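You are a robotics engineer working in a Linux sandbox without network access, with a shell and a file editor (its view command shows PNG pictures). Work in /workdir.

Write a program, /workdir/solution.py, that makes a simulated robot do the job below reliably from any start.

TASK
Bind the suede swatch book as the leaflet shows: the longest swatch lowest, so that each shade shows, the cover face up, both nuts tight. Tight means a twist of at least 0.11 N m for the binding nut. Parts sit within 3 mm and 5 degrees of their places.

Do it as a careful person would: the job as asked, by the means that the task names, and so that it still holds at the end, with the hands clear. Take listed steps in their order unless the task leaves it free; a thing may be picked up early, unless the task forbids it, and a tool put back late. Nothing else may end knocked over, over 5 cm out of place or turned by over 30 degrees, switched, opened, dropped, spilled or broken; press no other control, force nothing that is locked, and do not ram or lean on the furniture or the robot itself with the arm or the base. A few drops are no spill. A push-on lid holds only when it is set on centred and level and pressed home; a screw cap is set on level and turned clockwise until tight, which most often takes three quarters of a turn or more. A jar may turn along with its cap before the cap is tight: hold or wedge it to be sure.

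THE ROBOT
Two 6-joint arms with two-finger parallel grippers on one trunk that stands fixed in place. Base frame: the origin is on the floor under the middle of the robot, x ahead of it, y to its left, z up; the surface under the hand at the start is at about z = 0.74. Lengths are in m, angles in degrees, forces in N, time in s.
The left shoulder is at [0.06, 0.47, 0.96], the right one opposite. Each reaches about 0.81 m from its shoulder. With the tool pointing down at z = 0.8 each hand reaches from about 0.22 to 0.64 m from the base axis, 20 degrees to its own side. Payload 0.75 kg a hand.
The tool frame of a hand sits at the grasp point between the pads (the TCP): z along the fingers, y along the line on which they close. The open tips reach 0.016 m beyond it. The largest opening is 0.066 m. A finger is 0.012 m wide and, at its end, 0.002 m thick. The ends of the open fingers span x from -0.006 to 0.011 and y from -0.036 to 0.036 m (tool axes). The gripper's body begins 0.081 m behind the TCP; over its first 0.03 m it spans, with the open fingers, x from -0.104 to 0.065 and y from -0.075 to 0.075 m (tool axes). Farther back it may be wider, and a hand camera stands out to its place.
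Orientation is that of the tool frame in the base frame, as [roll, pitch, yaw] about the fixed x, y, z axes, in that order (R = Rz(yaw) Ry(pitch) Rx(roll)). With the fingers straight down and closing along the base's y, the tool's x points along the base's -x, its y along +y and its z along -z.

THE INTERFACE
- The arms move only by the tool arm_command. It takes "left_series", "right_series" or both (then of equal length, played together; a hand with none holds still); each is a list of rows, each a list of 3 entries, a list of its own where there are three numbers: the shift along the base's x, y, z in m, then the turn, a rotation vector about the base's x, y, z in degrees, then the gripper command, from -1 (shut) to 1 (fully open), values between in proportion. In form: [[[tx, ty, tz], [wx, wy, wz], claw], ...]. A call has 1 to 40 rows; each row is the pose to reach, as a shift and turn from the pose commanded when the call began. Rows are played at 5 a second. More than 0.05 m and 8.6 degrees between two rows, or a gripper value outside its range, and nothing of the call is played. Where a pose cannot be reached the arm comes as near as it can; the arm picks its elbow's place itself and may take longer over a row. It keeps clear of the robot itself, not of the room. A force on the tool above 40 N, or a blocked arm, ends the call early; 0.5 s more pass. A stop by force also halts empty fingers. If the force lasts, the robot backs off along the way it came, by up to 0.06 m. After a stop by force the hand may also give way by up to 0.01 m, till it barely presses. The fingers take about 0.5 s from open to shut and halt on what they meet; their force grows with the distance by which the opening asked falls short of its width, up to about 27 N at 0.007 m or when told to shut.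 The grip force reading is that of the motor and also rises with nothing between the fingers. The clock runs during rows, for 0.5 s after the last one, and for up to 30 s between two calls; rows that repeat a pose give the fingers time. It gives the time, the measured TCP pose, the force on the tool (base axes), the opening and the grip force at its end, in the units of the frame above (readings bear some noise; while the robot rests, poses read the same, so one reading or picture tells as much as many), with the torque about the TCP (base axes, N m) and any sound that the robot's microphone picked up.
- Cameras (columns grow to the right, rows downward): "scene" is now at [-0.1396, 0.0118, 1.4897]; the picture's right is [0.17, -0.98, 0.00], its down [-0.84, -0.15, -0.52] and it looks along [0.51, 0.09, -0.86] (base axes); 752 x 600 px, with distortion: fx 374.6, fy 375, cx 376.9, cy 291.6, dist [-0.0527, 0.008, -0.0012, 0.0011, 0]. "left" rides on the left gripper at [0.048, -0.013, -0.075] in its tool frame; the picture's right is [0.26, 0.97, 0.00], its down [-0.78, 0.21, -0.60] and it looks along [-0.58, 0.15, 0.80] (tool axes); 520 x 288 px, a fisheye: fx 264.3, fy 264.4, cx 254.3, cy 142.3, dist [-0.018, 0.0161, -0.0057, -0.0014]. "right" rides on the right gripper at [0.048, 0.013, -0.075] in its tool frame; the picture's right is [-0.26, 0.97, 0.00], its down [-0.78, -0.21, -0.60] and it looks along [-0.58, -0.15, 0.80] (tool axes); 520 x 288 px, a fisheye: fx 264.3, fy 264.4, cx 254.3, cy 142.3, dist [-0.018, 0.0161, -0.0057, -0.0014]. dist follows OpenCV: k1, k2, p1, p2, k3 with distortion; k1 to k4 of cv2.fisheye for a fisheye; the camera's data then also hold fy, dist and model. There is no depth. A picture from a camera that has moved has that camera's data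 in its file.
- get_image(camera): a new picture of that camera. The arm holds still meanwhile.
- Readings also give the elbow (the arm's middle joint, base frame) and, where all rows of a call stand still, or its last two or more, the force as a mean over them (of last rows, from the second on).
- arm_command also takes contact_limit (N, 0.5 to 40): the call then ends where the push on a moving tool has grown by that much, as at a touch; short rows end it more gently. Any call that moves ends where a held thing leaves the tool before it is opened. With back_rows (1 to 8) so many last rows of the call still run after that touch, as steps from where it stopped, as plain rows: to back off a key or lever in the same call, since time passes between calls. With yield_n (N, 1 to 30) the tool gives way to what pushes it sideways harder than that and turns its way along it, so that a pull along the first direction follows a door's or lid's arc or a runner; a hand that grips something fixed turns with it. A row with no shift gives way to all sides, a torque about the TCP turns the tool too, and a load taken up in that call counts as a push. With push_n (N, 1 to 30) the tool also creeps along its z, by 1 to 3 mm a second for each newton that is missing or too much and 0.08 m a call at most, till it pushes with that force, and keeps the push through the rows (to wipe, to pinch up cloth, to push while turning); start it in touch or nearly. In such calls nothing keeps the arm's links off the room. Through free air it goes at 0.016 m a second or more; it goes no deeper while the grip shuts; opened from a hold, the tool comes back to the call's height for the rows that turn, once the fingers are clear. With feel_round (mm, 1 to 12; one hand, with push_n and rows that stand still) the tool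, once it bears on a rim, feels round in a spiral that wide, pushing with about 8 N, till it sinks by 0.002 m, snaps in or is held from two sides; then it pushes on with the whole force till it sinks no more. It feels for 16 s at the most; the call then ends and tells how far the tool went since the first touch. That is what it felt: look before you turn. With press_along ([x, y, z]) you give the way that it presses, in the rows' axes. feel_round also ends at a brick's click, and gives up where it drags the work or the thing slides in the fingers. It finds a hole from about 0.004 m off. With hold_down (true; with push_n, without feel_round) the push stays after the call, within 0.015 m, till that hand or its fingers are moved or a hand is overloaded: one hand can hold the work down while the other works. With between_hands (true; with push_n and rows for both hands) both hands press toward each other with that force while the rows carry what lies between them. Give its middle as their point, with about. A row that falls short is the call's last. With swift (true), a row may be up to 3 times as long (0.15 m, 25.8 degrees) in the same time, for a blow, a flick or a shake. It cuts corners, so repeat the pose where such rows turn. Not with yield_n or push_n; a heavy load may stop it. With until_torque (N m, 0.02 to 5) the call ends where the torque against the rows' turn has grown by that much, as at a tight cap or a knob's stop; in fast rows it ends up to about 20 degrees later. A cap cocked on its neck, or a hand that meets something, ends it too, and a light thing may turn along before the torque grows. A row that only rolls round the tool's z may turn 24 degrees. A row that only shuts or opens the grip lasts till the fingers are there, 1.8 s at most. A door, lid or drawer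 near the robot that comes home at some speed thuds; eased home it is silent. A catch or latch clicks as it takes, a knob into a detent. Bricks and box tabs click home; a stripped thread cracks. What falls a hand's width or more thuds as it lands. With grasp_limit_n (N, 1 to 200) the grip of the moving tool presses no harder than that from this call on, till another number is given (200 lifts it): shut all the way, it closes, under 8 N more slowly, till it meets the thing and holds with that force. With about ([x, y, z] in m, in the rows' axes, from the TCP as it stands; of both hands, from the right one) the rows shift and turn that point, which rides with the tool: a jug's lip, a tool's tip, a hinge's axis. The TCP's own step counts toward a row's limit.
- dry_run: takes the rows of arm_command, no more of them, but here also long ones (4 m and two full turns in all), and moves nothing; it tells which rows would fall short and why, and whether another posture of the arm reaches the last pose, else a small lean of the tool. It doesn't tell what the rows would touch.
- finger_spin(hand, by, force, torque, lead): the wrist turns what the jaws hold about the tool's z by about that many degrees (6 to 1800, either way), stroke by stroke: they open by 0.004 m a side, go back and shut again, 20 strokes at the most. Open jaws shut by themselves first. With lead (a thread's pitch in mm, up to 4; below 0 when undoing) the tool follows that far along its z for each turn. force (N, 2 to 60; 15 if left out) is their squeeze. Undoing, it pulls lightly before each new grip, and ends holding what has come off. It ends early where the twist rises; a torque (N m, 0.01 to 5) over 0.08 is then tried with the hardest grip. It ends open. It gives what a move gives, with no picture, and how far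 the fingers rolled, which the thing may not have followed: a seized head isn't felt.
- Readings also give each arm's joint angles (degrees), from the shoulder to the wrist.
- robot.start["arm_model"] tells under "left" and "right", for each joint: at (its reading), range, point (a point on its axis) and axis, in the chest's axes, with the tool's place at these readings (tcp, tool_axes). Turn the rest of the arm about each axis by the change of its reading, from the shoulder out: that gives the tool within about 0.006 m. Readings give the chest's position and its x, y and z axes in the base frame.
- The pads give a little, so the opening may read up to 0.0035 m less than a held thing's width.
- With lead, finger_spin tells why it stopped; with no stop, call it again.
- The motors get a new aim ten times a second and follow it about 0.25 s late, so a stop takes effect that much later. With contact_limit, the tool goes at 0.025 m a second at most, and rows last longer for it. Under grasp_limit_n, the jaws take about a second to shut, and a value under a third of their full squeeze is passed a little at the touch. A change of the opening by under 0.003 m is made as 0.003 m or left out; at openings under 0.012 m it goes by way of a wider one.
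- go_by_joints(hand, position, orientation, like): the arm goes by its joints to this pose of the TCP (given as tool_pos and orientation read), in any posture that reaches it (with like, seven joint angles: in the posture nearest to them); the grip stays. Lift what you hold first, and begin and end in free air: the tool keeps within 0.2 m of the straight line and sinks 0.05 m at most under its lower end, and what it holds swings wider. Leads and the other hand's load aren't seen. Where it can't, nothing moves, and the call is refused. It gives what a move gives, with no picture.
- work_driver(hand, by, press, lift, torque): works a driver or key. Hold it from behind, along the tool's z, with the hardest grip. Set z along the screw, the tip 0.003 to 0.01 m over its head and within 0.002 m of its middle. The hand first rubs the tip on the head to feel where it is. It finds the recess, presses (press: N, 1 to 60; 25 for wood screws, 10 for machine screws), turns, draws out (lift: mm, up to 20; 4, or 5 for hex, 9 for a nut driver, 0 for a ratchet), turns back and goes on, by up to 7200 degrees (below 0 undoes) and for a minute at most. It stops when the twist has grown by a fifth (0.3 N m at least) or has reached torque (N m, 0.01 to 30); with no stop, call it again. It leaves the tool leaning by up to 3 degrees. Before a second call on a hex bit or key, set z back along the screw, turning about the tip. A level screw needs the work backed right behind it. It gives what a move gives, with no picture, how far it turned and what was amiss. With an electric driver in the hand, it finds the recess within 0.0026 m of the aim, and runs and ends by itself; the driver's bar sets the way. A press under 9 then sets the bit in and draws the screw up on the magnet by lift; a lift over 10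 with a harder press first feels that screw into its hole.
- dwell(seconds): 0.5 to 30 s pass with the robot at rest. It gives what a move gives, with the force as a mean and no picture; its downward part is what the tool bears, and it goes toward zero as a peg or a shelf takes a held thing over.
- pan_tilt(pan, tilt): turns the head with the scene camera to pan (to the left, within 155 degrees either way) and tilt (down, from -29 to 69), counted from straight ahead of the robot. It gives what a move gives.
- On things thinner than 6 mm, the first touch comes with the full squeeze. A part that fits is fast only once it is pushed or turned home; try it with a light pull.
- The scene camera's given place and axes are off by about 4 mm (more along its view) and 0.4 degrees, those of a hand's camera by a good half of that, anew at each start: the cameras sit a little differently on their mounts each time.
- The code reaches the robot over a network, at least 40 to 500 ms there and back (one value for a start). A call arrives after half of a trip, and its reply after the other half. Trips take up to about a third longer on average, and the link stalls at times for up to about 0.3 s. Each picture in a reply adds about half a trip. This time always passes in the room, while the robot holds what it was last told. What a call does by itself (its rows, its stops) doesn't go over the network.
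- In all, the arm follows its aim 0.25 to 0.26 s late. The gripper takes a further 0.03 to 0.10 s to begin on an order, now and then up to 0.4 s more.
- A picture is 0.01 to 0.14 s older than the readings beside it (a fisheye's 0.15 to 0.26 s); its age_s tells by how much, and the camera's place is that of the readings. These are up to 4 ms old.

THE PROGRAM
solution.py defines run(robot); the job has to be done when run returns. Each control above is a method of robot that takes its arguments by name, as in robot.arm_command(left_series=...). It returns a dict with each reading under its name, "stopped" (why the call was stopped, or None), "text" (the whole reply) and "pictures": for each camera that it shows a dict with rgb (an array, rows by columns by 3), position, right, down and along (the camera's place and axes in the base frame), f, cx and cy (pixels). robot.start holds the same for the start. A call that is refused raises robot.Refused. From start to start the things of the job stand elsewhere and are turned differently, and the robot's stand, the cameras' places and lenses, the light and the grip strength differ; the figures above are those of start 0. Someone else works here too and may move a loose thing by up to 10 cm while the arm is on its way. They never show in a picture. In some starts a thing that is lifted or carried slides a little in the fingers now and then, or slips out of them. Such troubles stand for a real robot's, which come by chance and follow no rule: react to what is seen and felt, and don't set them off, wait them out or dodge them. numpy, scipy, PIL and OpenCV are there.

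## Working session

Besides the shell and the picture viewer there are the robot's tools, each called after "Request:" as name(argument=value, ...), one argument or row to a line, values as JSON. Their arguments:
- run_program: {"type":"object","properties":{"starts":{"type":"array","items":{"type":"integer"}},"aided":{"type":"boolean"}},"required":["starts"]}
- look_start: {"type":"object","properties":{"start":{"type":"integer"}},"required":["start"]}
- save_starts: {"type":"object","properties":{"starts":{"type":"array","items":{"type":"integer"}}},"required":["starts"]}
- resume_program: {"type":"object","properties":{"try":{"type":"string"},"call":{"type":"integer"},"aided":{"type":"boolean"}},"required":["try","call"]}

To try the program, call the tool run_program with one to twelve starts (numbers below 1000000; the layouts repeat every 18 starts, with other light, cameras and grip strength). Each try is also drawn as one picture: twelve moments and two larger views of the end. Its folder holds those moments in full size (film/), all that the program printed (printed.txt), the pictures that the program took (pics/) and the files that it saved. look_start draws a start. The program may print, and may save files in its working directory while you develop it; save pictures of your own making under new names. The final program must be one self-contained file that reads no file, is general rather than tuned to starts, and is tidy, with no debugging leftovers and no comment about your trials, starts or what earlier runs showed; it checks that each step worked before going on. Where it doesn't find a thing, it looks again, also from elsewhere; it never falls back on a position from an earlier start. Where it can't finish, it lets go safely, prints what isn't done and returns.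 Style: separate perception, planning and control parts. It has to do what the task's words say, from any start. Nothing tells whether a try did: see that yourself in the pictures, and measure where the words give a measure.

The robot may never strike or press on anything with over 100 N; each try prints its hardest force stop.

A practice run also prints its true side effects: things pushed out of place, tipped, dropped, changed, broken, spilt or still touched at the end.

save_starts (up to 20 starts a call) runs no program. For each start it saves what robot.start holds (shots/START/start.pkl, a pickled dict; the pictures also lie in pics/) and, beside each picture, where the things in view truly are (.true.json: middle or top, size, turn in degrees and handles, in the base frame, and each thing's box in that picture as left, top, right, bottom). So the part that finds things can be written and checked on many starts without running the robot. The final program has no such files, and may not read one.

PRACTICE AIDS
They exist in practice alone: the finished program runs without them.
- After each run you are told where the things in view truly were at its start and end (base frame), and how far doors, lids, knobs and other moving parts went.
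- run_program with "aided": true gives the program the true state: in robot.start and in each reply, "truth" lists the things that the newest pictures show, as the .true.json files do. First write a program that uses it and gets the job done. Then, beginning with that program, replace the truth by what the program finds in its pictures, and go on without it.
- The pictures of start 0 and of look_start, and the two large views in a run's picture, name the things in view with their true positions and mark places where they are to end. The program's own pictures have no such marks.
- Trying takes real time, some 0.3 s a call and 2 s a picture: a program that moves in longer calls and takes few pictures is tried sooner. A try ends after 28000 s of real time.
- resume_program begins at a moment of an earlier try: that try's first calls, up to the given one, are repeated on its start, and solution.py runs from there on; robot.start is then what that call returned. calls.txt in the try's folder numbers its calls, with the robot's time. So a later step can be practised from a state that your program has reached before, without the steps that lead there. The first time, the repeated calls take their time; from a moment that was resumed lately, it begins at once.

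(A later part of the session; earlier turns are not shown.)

Request:
run_program(
  starts=[400,401,402,403,404,405,406,407,408,409],
)

```text
start 400: the program ran to its end; ended at 1463 s after 904 calls; force stops 0; side effects: none; picture: runs/067_start400/film.png
truly, at the start (base frame, m): back board middle [0.322, 0.152, 0.763], turned 100.0 degrees; brown swatch middle [0.428, -0.125, 0.758], turned -95.0 degrees; red swatch middle [0.35, 0.343, 0.758], turned -92.0 degrees; orange swatch middle [0.278, -0.112, 0.758], turned -95.0 degrees; beige swatch middle [0.5, 0.336, 0.758], turned -92.0 degrees; green swatch middle [0.275, 0.346, 0.758], turned -92.0 degrees; blue swatch middle [0.502, -0.132, 0.758], turned -95.0 degrees; grey swatch middle [0.425, 0.339, 0.758], turned -92.0 degrees; front cover middle [0.353, -0.119, 0.758], turned -95.0 degrees; binding plate middle [0.506, 0.058, 0.757], turned -84.0 degrees; binding nut middle [0.414, 0.121, 0.746], turned -161.0 degrees; binding nut middle [0.407, 0.165, 0.746], turned 150.0 degrees; swatch rack middle [0.387, 0.341, 0.748], turned -92.0 degrees; plate rest middle [0.506, 0.058, 0.747], turned -84.0 degrees; swatch book leaflet middle [0.628, 0.081, 0.885], turned -89.0 degrees; swatch rack middle [0.39, -0.122, 0.748], turned -95.0 degrees
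truly, at the end (base frame, m): back board middle [0.339, 0.082, 0.763], turned -107.0 degrees; brown swatch middle [0.34, 0.083, 0.748], turned -106.0 degrees; red swatch middle [0.341, 0.09, 0.751], turned -106.0 degrees; orange swatch middle [0.343, 0.095, 0.755], turned -107.0 degrees; beige swatch middle [0.345, 0.101, 0.758], turned -107.0 degrees; green swatch middle [0.347, 0.107, 0.762], turned -106.0 degrees; blue swatch middle [0.348, 0.112, 0.765], turned -106.0 degrees; grey swatch middle [0.35, 0.119, 0.768], turned -107.0 degrees; front cover middle [0.351, 0.124, 0.772], turned -107.0 degrees; binding plate middle [0.354, 0.133, 0.776], turned -107.0 degrees; binding nut middle [0.347, 0.111, 0.784], turned 30.0 degrees; binding nut middle [0.361, 0.155, 0.784], turned -2.0 degrees; brass letter middle [0.342, 0.502, 0.763], turned -90.0 degrees; brass type middle [0.342, 0.554, 0.763], turned -90.0 degrees; brass type middle [0.342, 0.606, 0.763], turned -90.0 degrees; knurled nut middle [0.398, 0.502, 0.754], turned 90.0 degrees
The book is bound and both nuts are tight.

start 401: the program ran to its end; ended at 1608 s after 931 calls; force stops 0; side effects: none; picture: runs/067_start401/film.png
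truly, at the start (base frame, m): back board middle [0.355, 0.082, 0.763], turned -57.0 degrees; brown swatch middle [0.451, -0.132, 0.758], turned -88.0 degrees; red swatch middle [0.382, 0.383, 0.758], turned -119.0 degrees; orange swatch middle [0.301, -0.137, 0.758], turned -88.0 degrees; beige swatch middle [0.513, 0.31, 0.758], turned -119.0 degrees; green swatch middle [0.317, 0.42, 0.758], turned -119.0 degrees; blue swatch middle [0.526, -0.129, 0.758], turned -88.0 degrees; grey swatch middle [0.448, 0.347, 0.758], turned -119.0 degrees; front cover middle [0.376, -0.135, 0.758], turned -88.0 degrees; binding plate middle [0.541, 0.065, 0.757], turned -85.0 degrees; binding nut middle [0.345, 0.205, 0.746], turned 68.0 degrees; binding nut middle [0.478, 0.029, 0.746], turned -33.0 degrees; swatch rack middle [0.413, -0.133, 0.748], turned -88.0 degrees; plate rest middle [0.541, 0.065, 0.747], turned -85.0 degrees; swatch rack middle [0.415, 0.365, 0.748], turned -119.0 degrees; swatch book leaflet middle [0.672, 0.102, 0.885], turned -88.0 degrees
truly, at the end (base frame, m): back board middle [0.373, 0.045, 0.763], turned -94.0 degrees; brown swatch middle [0.373, 0.047, 0.748], turned -94.0 degrees; red swatch middle [0.373, 0.052, 0.751], turned -94.0 degrees; orange swatch middle [0.374, 0.058, 0.755], turned -94.0 degrees; beige swatch middle [0.375, 0.064, 0.758], turned -94.0 degrees; green swatch middle [0.375, 0.07, 0.762], turned -94.0 degrees; blue swatch middle [0.376, 0.076, 0.765], turned -94.0 degrees; grey swatch middle [0.376, 0.082, 0.769], turned -94.0 degrees; front cover middle [0.376, 0.088, 0.772], turned -95.0 degrees; binding plate middle [0.377, 0.097, 0.776], turned -95.0 degrees; binding nut middle [0.379, 0.121, 0.784], turned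 -140.0 degrees; binding nut middle [0.375, 0.075, 0.784], turned -58.0 degrees; brass letter middle [0.392, 0.552, 0.763], turned -90.0 degrees; brass type middle [0.392, 0.604, 0.763], turned -90.0 degrees; swatch rack middle [0.415, 0.365, 0.748], turned -119.0 degrees; knurled nut middle [0.448, 0.552, 0.754], turned 90.0 degrees
The book is bound and both nuts are tight.

start 402: the program ran to its end; ended at 1517 s after 915 calls; force stops 0; side effects: none; picture: runs/067_start402/film.png
truly, at the start (base frame, m): back board middle [0.405, 0.059, 0.763], turned -128.0 degrees; brown swatch middle [0.459, -0.203, 0.758], turned -91.0 degrees; red swatch middle [0.413, 0.275, 0.758], turned -86.0 degrees; orange swatch middle [0.309, -0.201, 0.758], turned -91.0 degrees; beige swatch middle [0.563, 0.285, 0.758], turned -86.0 degrees; green swatch middle [0.338, 0.27, 0.758], turned -86.0 degrees; blue swatch middle [0.534, -0.204, 0.758], turned -91.0 degrees; grey swatch middle [0.488, 0.28, 0.758], turned -86.0 degrees; front cover middle [0.384, -0.202, 0.758], turned -91.0 degrees; binding plate middle [0.531, 0.025, 0.757], turned -91.0 degrees; binding nut middle [0.652, 0.275, 0.746], turned 59.0 degrees; binding nut middle [0.479, 0.177, 0.746], turned 116.0 degrees; plate rest middle [0.531, 0.025, 0.747], turned -91.0 degrees; swatch rack middle [0.45, 0.277, 0.748], turned -86.0 degrees; swatch rack middle [0.421, -0.202, 0.748], turned -91.0 degrees; swatch book leaflet middle [0.679, 0.02, 0.885], turned -90.0 degrees
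truly, at the end (base frame, m): back board middle [0.34, 0.017, 0.763], turned -99.0 degrees; brown swatch middle [0.341, 0.018, 0.748], turned -98.0 degrees; red swatch middle [0.342, 0.025, 0.751], turned -98.0 degrees; orange swatch middle [0.343, 0.03, 0.755], turned -98.0 degrees; beige swatch middle [0.344, 0.036, 0.758], turned -98.0 degrees; green swatch middle [0.344, 0.043, 0.762], turned -98.0 degrees; blue swatch middle [0.345, 0.049, 0.765], turned -98.0 degrees; grey swatch middle [0.347, 0.055, 0.769], turned -98.0 degrees; front cover middle [0.347, 0.06, 0.772], turned -98.0 degrees; binding plate middle [0.349, 0.069, 0.776], turned -99.0 degrees; binding nut middle [0.345, 0.046, 0.784], turned -124.0 degrees; binding nut middle [0.352, 0.092, 0.784], turned 56.0 degrees; brass letter middle [0.392, 0.452, 0.763], turned -90.0 degrees; brass type middle [0.392, 0.504, 0.763], turned -90.0 degrees; brass type middle [0.392, 0.556, 0.763], turned -90.0 degrees; brass type middle [0.392, 0.608, 0.763], turned -90.0 degrees
The book is bound and both nuts are tight.

start 403: the program ran to its end; ended at 1486 s after 871 calls; force stops 0; side effects: none; picture: runs/067_start403/film.png
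truly, at the start (base frame, m): back board middle [0.417, 0.112, 0.763], turned -50.0 degrees; brown swatch middle [0.452, -0.14, 0.758], turned -90.0 degrees; red swatch middle [0.403, 0.37, 0.758], turned -93.0 degrees; orange swatch middle [0.302, -0.142, 0.758], turned -90.0 degrees; beige swatch middle [0.552, 0.363, 0.758], turned -93.0 degrees; green swatch middle [0.328, 0.373, 0.758], turned -93.0 degrees; blue swatch middle [0.527, -0.14, 0.758], turned -90.0 degrees; grey swatch middle [0.478, 0.367, 0.758], turned -93.0 degrees; front cover middle [0.377, -0.141, 0.758], turned -90.0 degrees; binding plate middle [0.53, 0.12, 0.757], turned -90.0 degrees; binding nut middle [0.58, 0.15, 0.746], turned -22.0 degrees; binding nut middle [0.309, 0.186, 0.746], turned 36.0 degrees; swatch rack middle [0.414, -0.141, 0.748], turned -90.0 degrees; plate rest middle [0.53, 0.12, 0.747], turned -90.0 degrees; swatch rack middle [0.44, 0.368, 0.748], turned -93.0 degrees; swatch book leaflet middle [0.679, 0.12, 0.885], turned -90.0 degrees
truly, at the end (base frame, m): back board middle [0.368, 0.055, 0.763], turned -107.0 degrees; brown swatch middle [0.369, 0.056, 0.748], turned -107.0 degrees; red swatch middle [0.37, 0.062, 0.751], turned -107.0 degrees; orange swatch middle [0.372, 0.069, 0.755], turned -106.0 degrees; beige swatch middle [0.373, 0.074, 0.758], turned -107.0 degrees; green swatch middle [0.376, 0.08, 0.762], turned -107.0 degrees; blue swatch middle [0.377, 0.085, 0.765], turned -107.0 degrees; grey swatch middle [0.379, 0.091, 0.768], turned -107.0 degrees; front cover middle [0.38, 0.097, 0.772], turned -107.0 degrees; binding plate middle [0.383, 0.105, 0.776], turned -107.0 degrees; binding nut middle [0.376, 0.083, 0.784], turned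 76.0 degrees; binding nut middle [0.39, 0.127, 0.784], turned 85.0 degrees; brass letter middle [0.392, 0.552, 0.763], turned -90.0 degrees; brass type middle [0.392, 0.604, 0.763], turned -90.0 degrees; knurled nut middle [0.448, 0.552, 0.754], turned 90.0 degrees; brass type middle [0.392, 0.656, 0.763], turned -90.0 degrees
The book is bound and both nuts are tight.

start 404: the program ran to its end; ended at 1684 s after 1046 calls; force stops 0; side effects: none; picture: runs/067_start404/film.png
truly, at the start (base frame, m): back board middle [0.382, 0.063, 0.763], turned -159.0 degrees; brown swatch middle [0.478, -0.125, 0.758], turned -82.0 degrees; red swatch middle [0.392, 0.343, 0.758], turned -70.0 degrees; orange swatch middle [0.329, -0.147, 0.758], turned -82.0 degrees; beige swatch middle [0.533, 0.394, 0.758], turned -70.0 degrees; green swatch middle [0.322, 0.317, 0.758], turned -70.0 degrees; blue swatch middle [0.552, -0.114, 0.758], turned -82.0 degrees; grey swatch middle [0.463, 0.368, 0.758], turned -70.0 degrees; front cover middle [0.404, -0.136, 0.758], turned -82.0 degrees; binding plate middle [0.517, 0.105, 0.757], turned -95.0 degrees; binding nut middle [0.479, 0.229, 0.746], turned 12.0 degrees; binding nut middle [0.575, 0.146, 0.746], turned 94.0 degrees; swatch rack middle [0.441, -0.13, 0.748], turned -82.0 degrees; plate rest middle [0.517, 0.105, 0.747], turned -95.0 degrees; swatch rack middle [0.427, 0.356, 0.748], turned -70.0 degrees; swatch book leaflet middle [0.67, 0.109, 0.885], turned -90.0 degrees
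truly, at the end (base frame, m): back board middle [0.303, 0.044, 0.763], turned -70.0 degrees; brown swatch middle [0.303, 0.046, 0.748], turned -70.0 degrees; red swatch middle [0.301, 0.051, 0.751], turned -69.0 degrees; orange swatch middle [0.299, 0.057, 0.755], turned -69.0 degrees; beige swatch middle [0.297, 0.063, 0.758], turned -69.0 degrees; green swatch middle [0.295, 0.068, 0.762], turned -70.0 degrees; blue swatch middle [0.292, 0.074, 0.765], turned -70.0 degrees; grey swatch middle [0.291, 0.08, 0.769], turned -70.0 degrees; front cover middle [0.288, 0.085, 0.772], turned -70.0 degrees; binding plate middle [0.285, 0.094, 0.776], turned -70.0 degrees; binding nut middle [0.277, 0.116, 0.784], turned -56.0 degrees; binding nut middle [0.293, 0.072, 0.784], turned 26.0 degrees; brass letter middle [0.392, 0.552, 0.763], turned -90.0 degrees; brass type middle [0.392, 0.604, 0.763], turned -90.0 degrees; knurled nut middle [0.448, 0.552, 0.754], turned 90.0 degrees; swatch rack middle [0.427, 0.355, 0.748], turned -70.0 degrees
Setback: the book is not where it was.
Setback: the book is not where it was.
The book is bound and both nuts are tight.

start 405: the program ran to its end; ended at 1650 s after 912 calls; force stops 0; side effects: none; picture: runs/067_start405/film.png
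truly, at the start (base frame, m): back board middle [0.368, 0.167, 0.763], turned -88.0 degrees; brown swatch middle [0.465, -0.166, 0.758], turned -108.0 degrees; red swatch middle [0.413, 0.363, 0.758], turned -92.0 degrees; orange swatch middle [0.323, -0.119, 0.758], turned -108.0 degrees; beige swatch middle [0.563, 0.359, 0.758], turned -92.0 degrees; green swatch middle [0.338, 0.365, 0.758], turned -92.0 degrees; blue swatch middle [0.536, -0.19, 0.758], turned -108.0 degrees; grey swatch middle [0.488, 0.361, 0.758], turned -92.0 degrees; front cover middle [0.394, -0.143, 0.758], turned -108.0 degrees; binding plate middle [0.494, 0.047, 0.757], turned -96.0 degrees; binding nut middle [0.565, 0.098, 0.746], turned 112.0 degrees; binding nut middle [0.285, 0.111, 0.746], turned 87.0 degrees; swatch rack middle [0.429, -0.155, 0.748], turned -108.0 degrees; plate rest middle [0.494, 0.047, 0.747], turned -96.0 degrees; swatch book leaflet middle [0.677, 0.083, 0.885], turned -91.0 degrees; swatch rack middle [0.45, 0.362, 0.748], turned -92.0 degrees
truly, at the end (base frame, m): back board middle [0.331, 0.078, 0.763], turned -94.0 degrees; brown swatch middle [0.332, 0.08, 0.748], turned -94.0 degrees; red swatch middle [0.333, 0.086, 0.751], turned -93.0 degrees; orange swatch middle [0.333, 0.092, 0.755], turned -93.0 degrees; beige swatch middle [0.333, 0.098, 0.758], turned -93.0 degrees; green swatch middle [0.333, 0.104, 0.762], turned -93.0 degrees; blue swatch middle [0.334, 0.11, 0.765], turned -93.0 degrees; grey swatch middle [0.334, 0.116, 0.769], turned -93.0 degrees; front cover middle [0.334, 0.122, 0.772], turned -93.0 degrees; binding plate middle [0.335, 0.131, 0.776], turned -93.0 degrees; binding nut middle [0.333, 0.108, 0.784], turned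 121.0 degrees; binding nut middle [0.336, 0.154, 0.784], turned 176.0 degrees; brass letter middle [0.392, 0.552, 0.763], turned -90.0 degrees; brass type middle [0.392, 0.604, 0.763], turned -90.0 degrees; knurled nut middle [0.448, 0.552, 0.754], turned 90.0 degrees; brass type middle [0.392, 0.656, 0.763], turned -90.0 degrees
The book is bound and both nuts are tight.

start 406: the program ran to its end; ended at 2102 s after 1140 calls; force stops 0; side effects: none; picture: runs/067_start406/film.png
truly, at the start (base frame, m): back board middle [0.398, 0.123, 0.763], turned -86.0 degrees; brown swatch middle [0.466, -0.096, 0.758], turned -88.0 degrees; red swatch middle [0.402, 0.381, 0.758], turned -69.0 degrees; orange swatch middle [0.316, -0.1, 0.758], turned -88.0 degrees; beige swatch middle [0.542, 0.433, 0.758], turned -69.0 degrees; green swatch middle [0.332, 0.354, 0.758], turned -69.0 degrees; blue swatch middle [0.541, -0.093, 0.758], turned -88.0 degrees; grey swatch middle [0.472, 0.407, 0.758], turned -69.0 degrees; front cover middle [0.391, -0.098, 0.758], turned -88.0 degrees; binding plate middle [0.472, 0.136, 0.757], turned -97.0 degrees; binding nut middle [0.652, -0.171, 0.746], turned -130.0 degrees; binding nut middle [0.302, 0.156, 0.746], turned -77.0 degrees; plate rest middle [0.472, 0.136, 0.747], turned -97.0 degrees; swatch rack middle [0.437, 0.394, 0.748], turned -69.0 degrees; swatch book leaflet middle [0.672, 0.129, 0.885], turned -90.0 degrees; swatch rack middle [0.429, -0.097, 0.748], turned -88.0 degrees
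truly, at the end (base frame, m): back board middle [0.366, 0.086, 0.763], turned -101.0 degrees; brown swatch middle [0.367, 0.087, 0.748], turned -100.0 degrees; red swatch middle [0.368, 0.093, 0.751], turned -101.0 degrees; orange swatch middle [0.369, 0.099, 0.755], turned -100.0 degrees; beige swatch middle [0.369, 0.105, 0.758], turned -101.0 degrees; green swatch middle [0.371, 0.111, 0.762], turned -100.0 degrees; blue swatch middle [0.372, 0.117, 0.765], turned -100.0 degrees; grey swatch middle [0.373, 0.123, 0.769], turned -100.0 degrees; front cover middle [0.374, 0.128, 0.772], turned -101.0 degrees; binding plate middle [0.376, 0.137, 0.776], turned -101.0 degrees; binding nut middle [0.371, 0.115, 0.784], turned -36.0 degrees; binding nut middle [0.38, 0.16, 0.784], turned 32.0 degrees; brass letter middle [0.392, 0.552, 0.763], turned -90.0 degrees; brass type middle [0.392, 0.604, 0.763], turned -90.0 degrees; knurled nut middle [0.448, 0.552, 0.754], turned 90.0 degrees; swatch rack middle [0.437, 0.394, 0.748], turned -69.0 degrees
Setback: the beige swatch is not seen in the book.
Setback: the nut does not go onto the post.
Setback: the nut is askew in the hand.
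Setback: the nut is askew in the hand.
The book is bound and both nuts are tight.

start 407: the program ran to its end; ended at 1743 s after 925 calls; force stops 0; side effects: none; picture: runs/067_start407/film.png
truly, at the start (base frame, m): back board middle [0.373, 0.152, 0.763], turned 55.0 degrees; brown swatch middle [0.463, -0.108, 0.758], turned -87.0 degrees; red swatch middle [0.403, 0.374, 0.758], turned -83.0 degrees; orange swatch middle [0.313, -0.115, 0.758], turned -87.0 degrees; beige swatch middle [0.552, 0.391, 0.758], turned -83.0 degrees; green swatch middle [0.329, 0.365, 0.758], turned -83.0 degrees; blue swatch middle [0.538, -0.104, 0.758], turned -87.0 degrees; grey swatch middle [0.478, 0.383, 0.758], turned -83.0 degrees; front cover middle [0.388, -0.111, 0.758], turned -87.0 degrees; binding plate middle [0.528, 0.212, 0.757], turned -90.0 degrees; binding nut middle [0.372, 0.017, 0.746], turned 153.0 degrees; binding nut middle [0.513, 0.085, 0.746], turned -162.0 degrees; swatch rack middle [0.426, -0.11, 0.748], turned -87.0 degrees; plate rest middle [0.528, 0.212, 0.747], turned -90.0 degrees; swatch rack middle [0.44, 0.378, 0.748], turned -83.0 degrees; swatch book leaflet middle [0.67, 0.067, 0.885], turned -91.0 degrees
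truly, at the end (base frame, m): back board middle [0.324, 0.092, 0.763], turned -95.0 degrees; brown swatch middle [0.325, 0.093, 0.748], turned -94.0 degrees; red swatch middle [0.325, 0.1, 0.751], turned -94.0 degrees; orange swatch middle [0.326, 0.106, 0.755], turned -95.0 degrees; beige swatch middle [0.326, 0.112, 0.758], turned -95.0 degrees; green swatch middle [0.326, 0.118, 0.762], turned -95.0 degrees; blue swatch middle [0.326, 0.124, 0.765], turned -95.0 degrees; grey swatch middle [0.327, 0.13, 0.768], turned -95.0 degrees; front cover middle [0.327, 0.135, 0.772], turned -95.0 degrees; binding plate middle [0.328, 0.145, 0.776], turned -95.0 degrees; binding nut middle [0.33, 0.168, 0.784], turned 113.0 degrees; binding nut middle [0.326, 0.122, 0.784], turned 31.0 degrees; brass letter middle [0.392, 0.552, 0.763], turned -90.0 degrees; brass type middle [0.392, 0.604, 0.763], turned -90.0 degrees; knurled nut middle [0.448, 0.552, 0.754], turned 90.0 degrees; swatch rack middle [0.44, 0.378, 0.748], turned -83.0 degrees
Setback: the left arm did not finish its move: stopped in row 5 (left hand): the held thing left the tool; the commanded pose is now the measured one.
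The book is bound and both nuts are tight.

start 408: the program ran to its end; ended at 1687 s after 905 calls; force stops 0; side effects: none; picture: runs/067_start408/film.png
truly, at the start (base frame, m): back board middle [0.435, 0.159, 0.763], turned 83.0 degrees; brown swatch middle [0.47, -0.135, 0.758], turned -85.0 degrees; red swatch middle [0.38, 0.402, 0.758], turned -100.0 degrees; orange swatch middle [0.32, -0.147, 0.758], turned -85.0 degrees; beige swatch middle [0.528, 0.377, 0.758], turned -100.0 degrees; green swatch middle [0.306, 0.415, 0.758], turned -100.0 degrees; blue swatch middle [0.545, -0.128, 0.758], turned -85.0 degrees; grey swatch middle [0.454, 0.39, 0.758], turned -100.0 degrees; front cover middle [0.395, -0.141, 0.758], turned -85.0 degrees; binding plate middle [0.534, 0.15, 0.757], turned -99.0 degrees; binding nut middle [0.416, 0.004, 0.746], turned 70.0 degrees; binding nut middle [0.615, -0.169, 0.746], turned -82.0 degrees; plate rest middle [0.534, 0.15, 0.747], turned -99.0 degrees; swatch rack middle [0.433, -0.138, 0.748], turned -85.0 degrees; swatch book leaflet middle [0.671, 0.117, 0.885], turned -93.0 degrees; swatch rack middle [0.417, 0.396, 0.748], turned -100.0 degrees
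truly, at the end (base frame, m): back board middle [0.359, 0.043, 0.763], turned -97.0 degrees; brown swatch middle [0.36, 0.045, 0.748], turned -96.0 degrees; red swatch middle [0.361, 0.052, 0.751], turned -96.0 degrees; orange swatch middle [0.361, 0.058, 0.755], turned -96.0 degrees; beige swatch middle [0.362, 0.064, 0.758], turned -96.0 degrees; green swatch middle [0.362, 0.07, 0.762], turned -96.0 degrees; blue swatch middle [0.363, 0.076, 0.765], turned -96.0 degrees; grey swatch middle [0.363, 0.081, 0.769], turned -96.0 degrees; front cover middle [0.364, 0.087, 0.772], turned -96.0 degrees; binding plate middle [0.365, 0.096, 0.776], turned -96.0 degrees; binding nut middle [0.368, 0.119, 0.784], turned 115.0 degrees; binding nut middle [0.363, 0.073, 0.784], turned 2.0 degrees; brass letter middle [0.392, 0.552, 0.763], turned -90.0 degrees; brass type middle [0.392, 0.604, 0.763], turned -90.0 degrees; swatch rack middle [0.417, 0.396, 0.748], turned -100.0 degrees; knurled nut middle [0.448, 0.552, 0.754], turned 90.0 degrees
The book is bound and both nuts are tight.

start 409: the program ran to its end; ended at 1767 s after 1046 calls; force stops 0; side effects: none; picture: runs/067_start409/film.png
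truly, at the start (base frame, m): back board middle [0.436, 0.211, 0.763], turned -84.0 degrees; brown swatch middle [0.509, -0.018, 0.758], turned -89.0 degrees; red swatch middle [0.444, 0.413, 0.758], turned -73.0 degrees; orange swatch middle [0.359, -0.022, 0.758], turned -89.0 degrees; beige swatch middle [0.588, 0.456, 0.758], turned -73.0 degrees; green swatch middle [0.372, 0.392, 0.758], turned -73.0 degrees; blue swatch middle [0.584, -0.016, 0.758], turned -89.0 degrees; grey swatch middle [0.516, 0.435, 0.758], turned -73.0 degrees; front cover middle [0.434, -0.02, 0.758], turned -89.0 degrees; binding plate middle [0.603, 0.168, 0.757], turned -93.0 degrees; binding nut middle [0.372, 0.202, 0.746], turned -25.0 degrees; binding nut middle [0.512, 0.223, 0.746], turned -66.0 degrees; swatch rack middle [0.471, -0.019, 0.748], turned -89.0 degrees; swatch rack middle [0.48, 0.424, 0.748], turned -73.0 degrees; plate rest middle [0.603, 0.168, 0.747], turned -93.0 degrees; swatch book leaflet middle [0.729, 0.17, 0.885], turned -90.0 degrees
truly, at the end (base frame, m): back board middle [0.449, 0.149, 0.763], turned -110.0 degrees; brown swatch middle [0.45, 0.151, 0.748], turned -110.0 degrees; red swatch middle [0.452, 0.157, 0.751], turned -110.0 degrees; orange swatch middle [0.454, 0.163, 0.755], turned -110.0 degrees; beige swatch middle [0.457, 0.168, 0.758], turned -110.0 degrees; green swatch middle [0.459, 0.174, 0.762], turned -109.0 degrees; blue swatch middle [0.46, 0.18, 0.765], turned -109.0 degrees; grey swatch middle [0.462, 0.185, 0.769], turned -109.0 degrees; front cover middle [0.464, 0.191, 0.772], turned -109.0 degrees; binding plate middle [0.467, 0.199, 0.776], turned -110.0 degrees; binding nut middle [0.475, 0.221, 0.784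], turned 79.0 degrees; binding nut middle [0.459, 0.177, 0.784], turned -155.0 degrees; brass letter middle [0.442, 0.602, 0.763], turned -90.0 degrees; swatch rack middle [0.48, 0.424, 0.748], turned -73.0 degrees; brass type middle [0.442, 0.654, 0.763], turned -90.0 degrees; knurled nut middle [0.498, 0.602, 0.754], turned 90.0 degrees
Setback: the left arm did not finish its move: stopped in row 8 (left hand): the held thing left the tool; the commanded pose is now the measured one.
Setback: the blue swatch is out of reach.
Setback: the fingers have missed the nut.
Setback: the left arm did not finish its move: stopped in row 4 (left hand): the held thing left the tool; the commanded pose is now the measured one.
The book is bound and both nuts are tight.
```

```bash
cd /workdir; cmp solution.py keep/solution_067.py && cmp solution.py runs/067_start400/solution.py && echo same; ls runs/067_start409; ls runs/067_start409/pics 2>/dev/null | tail -4; ls runs/067_start409/film 2>/dev/null; for s in 404 406 407 409; do echo "== $s"; grep -n -i "stop\|left the tool\|thud\|crack" runs/067_start$s/calls.txt | head; done; head -5 runs/067_start409/calls.txt
```

```text
same
calls.txt
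film
film.png
pics
printed.txt
solution.py
990_left.json
990_left.png
992_left.json
992_left.png
00_0s.png
01_49s.png
02_131s.png
03_213s.png
04_330s.png
05_458s.png
06_627s.png
07_773s.png
08_953s.png
09_1174s.png
10_1554s.png
11_1767s.png
== 404
== 406
== 407
== 409
1 0.1 s get_image
2 0.4 s get_image
3 2.1 s go_by_joints
4 4.6 s go_by_joints
5 5.8 s pan_tilt
```

View /workdir/runs/067_start409/film.png

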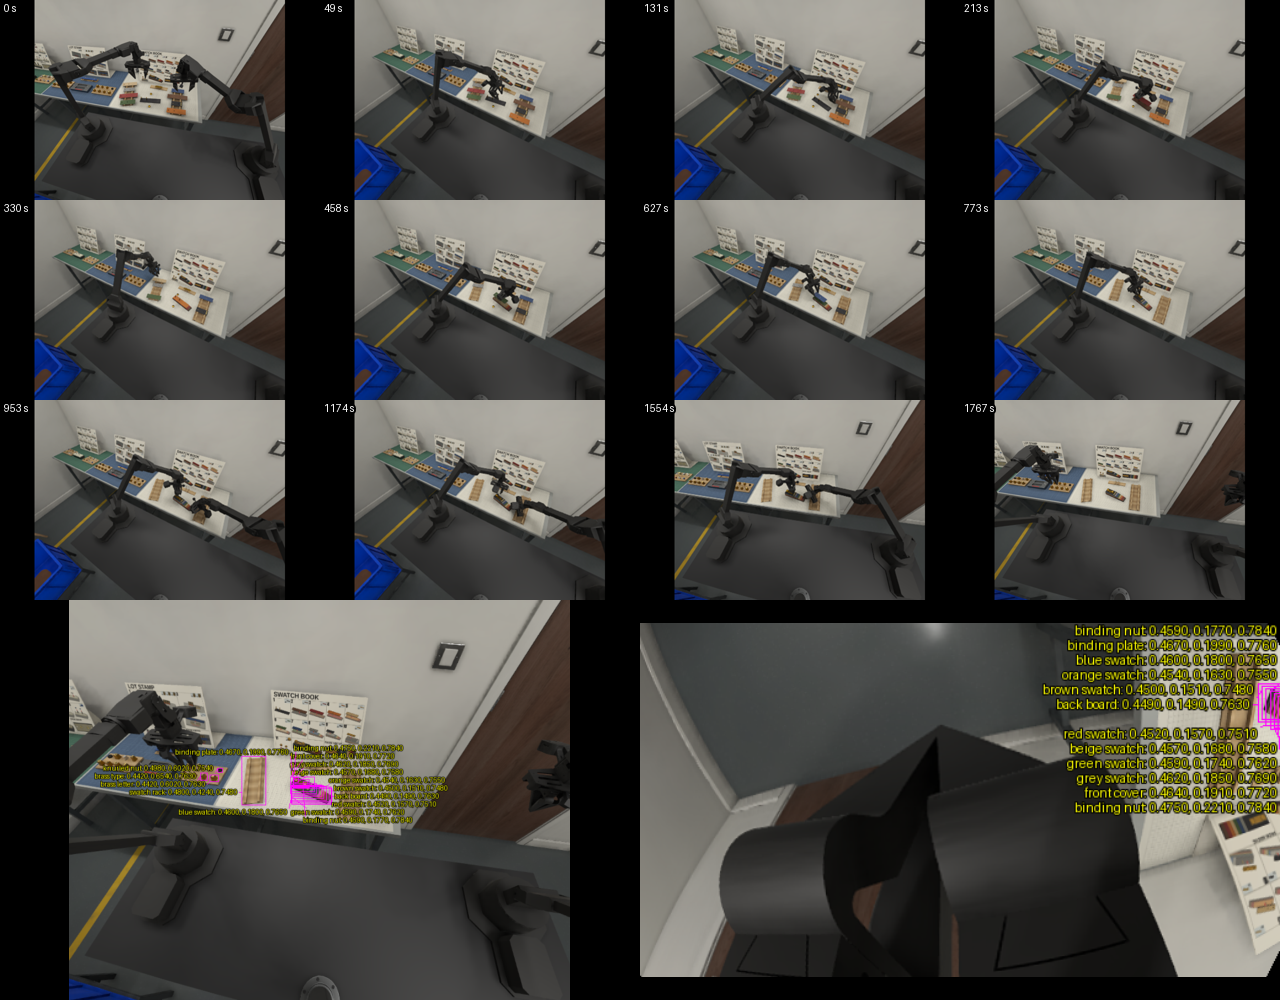

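```bash
cd /workdir; python - <<'E'
import glob,cv2,numpy as np,os
rows=[]
for s in range(400,410):
    fs=sorted(glob.glob(f'runs/067_start{s}/pics/*.png'),key=lambda f:int(os.path.basename(f).split('_')[0]))[-2:]
    for f in fs:
        im=cv2.resize(cv2.imread(f),(480,266),interpolation=cv2.INTER_AREA); cv2.putText(im,f'{s} {os.path.basename(f)}',(4,14),0,0.5,(0,255,255),1); rows.append(im)
cv2.imwrite('/tmp/end.png',np.vstack([np.hstack(rows[i:i+4]) for i in range(0,20,4)]))
E
```

```text
(no output)
```

View /tmp/end.png

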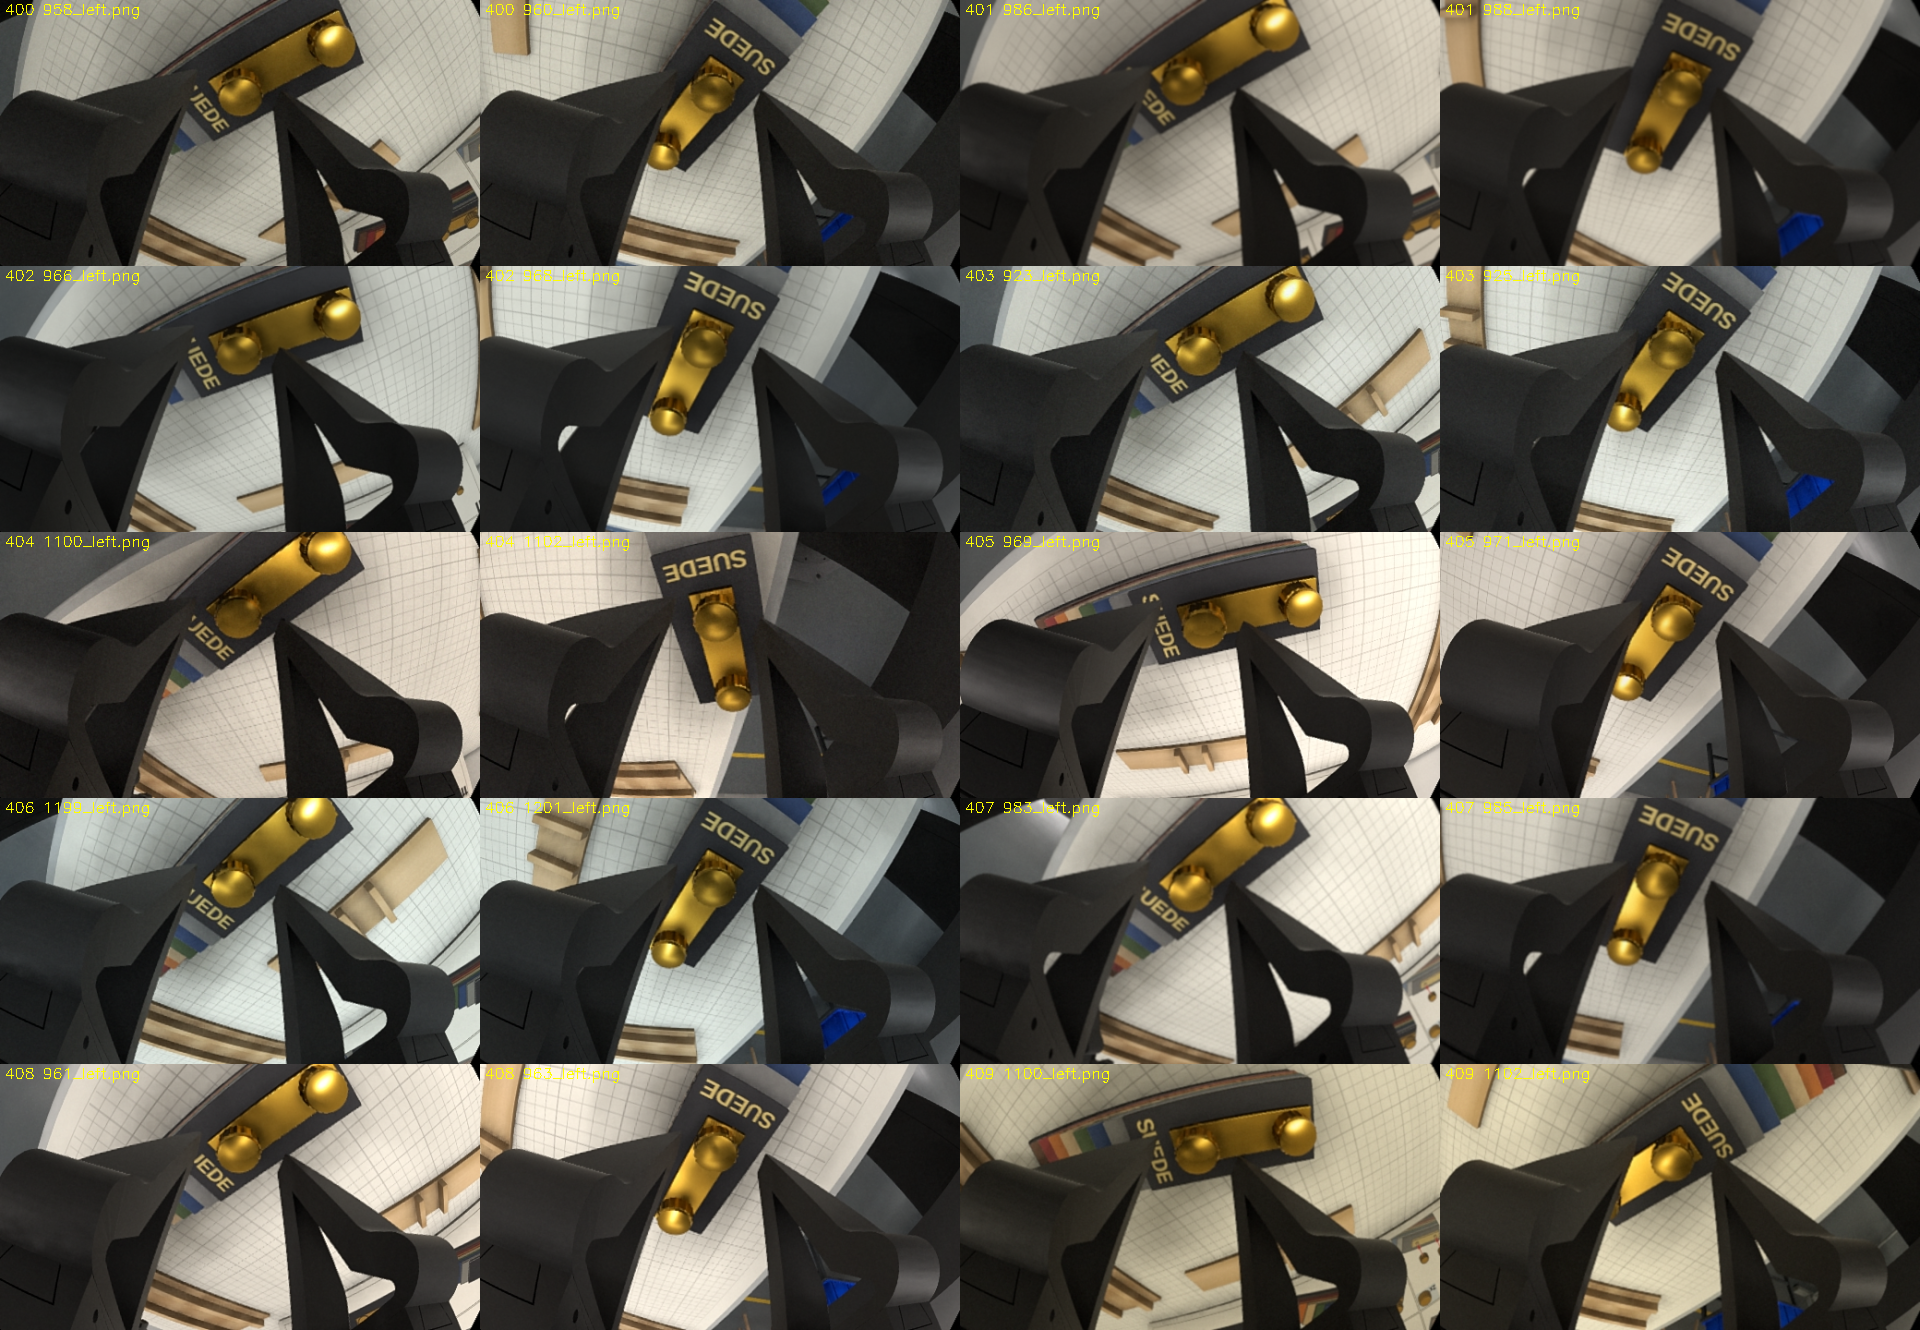

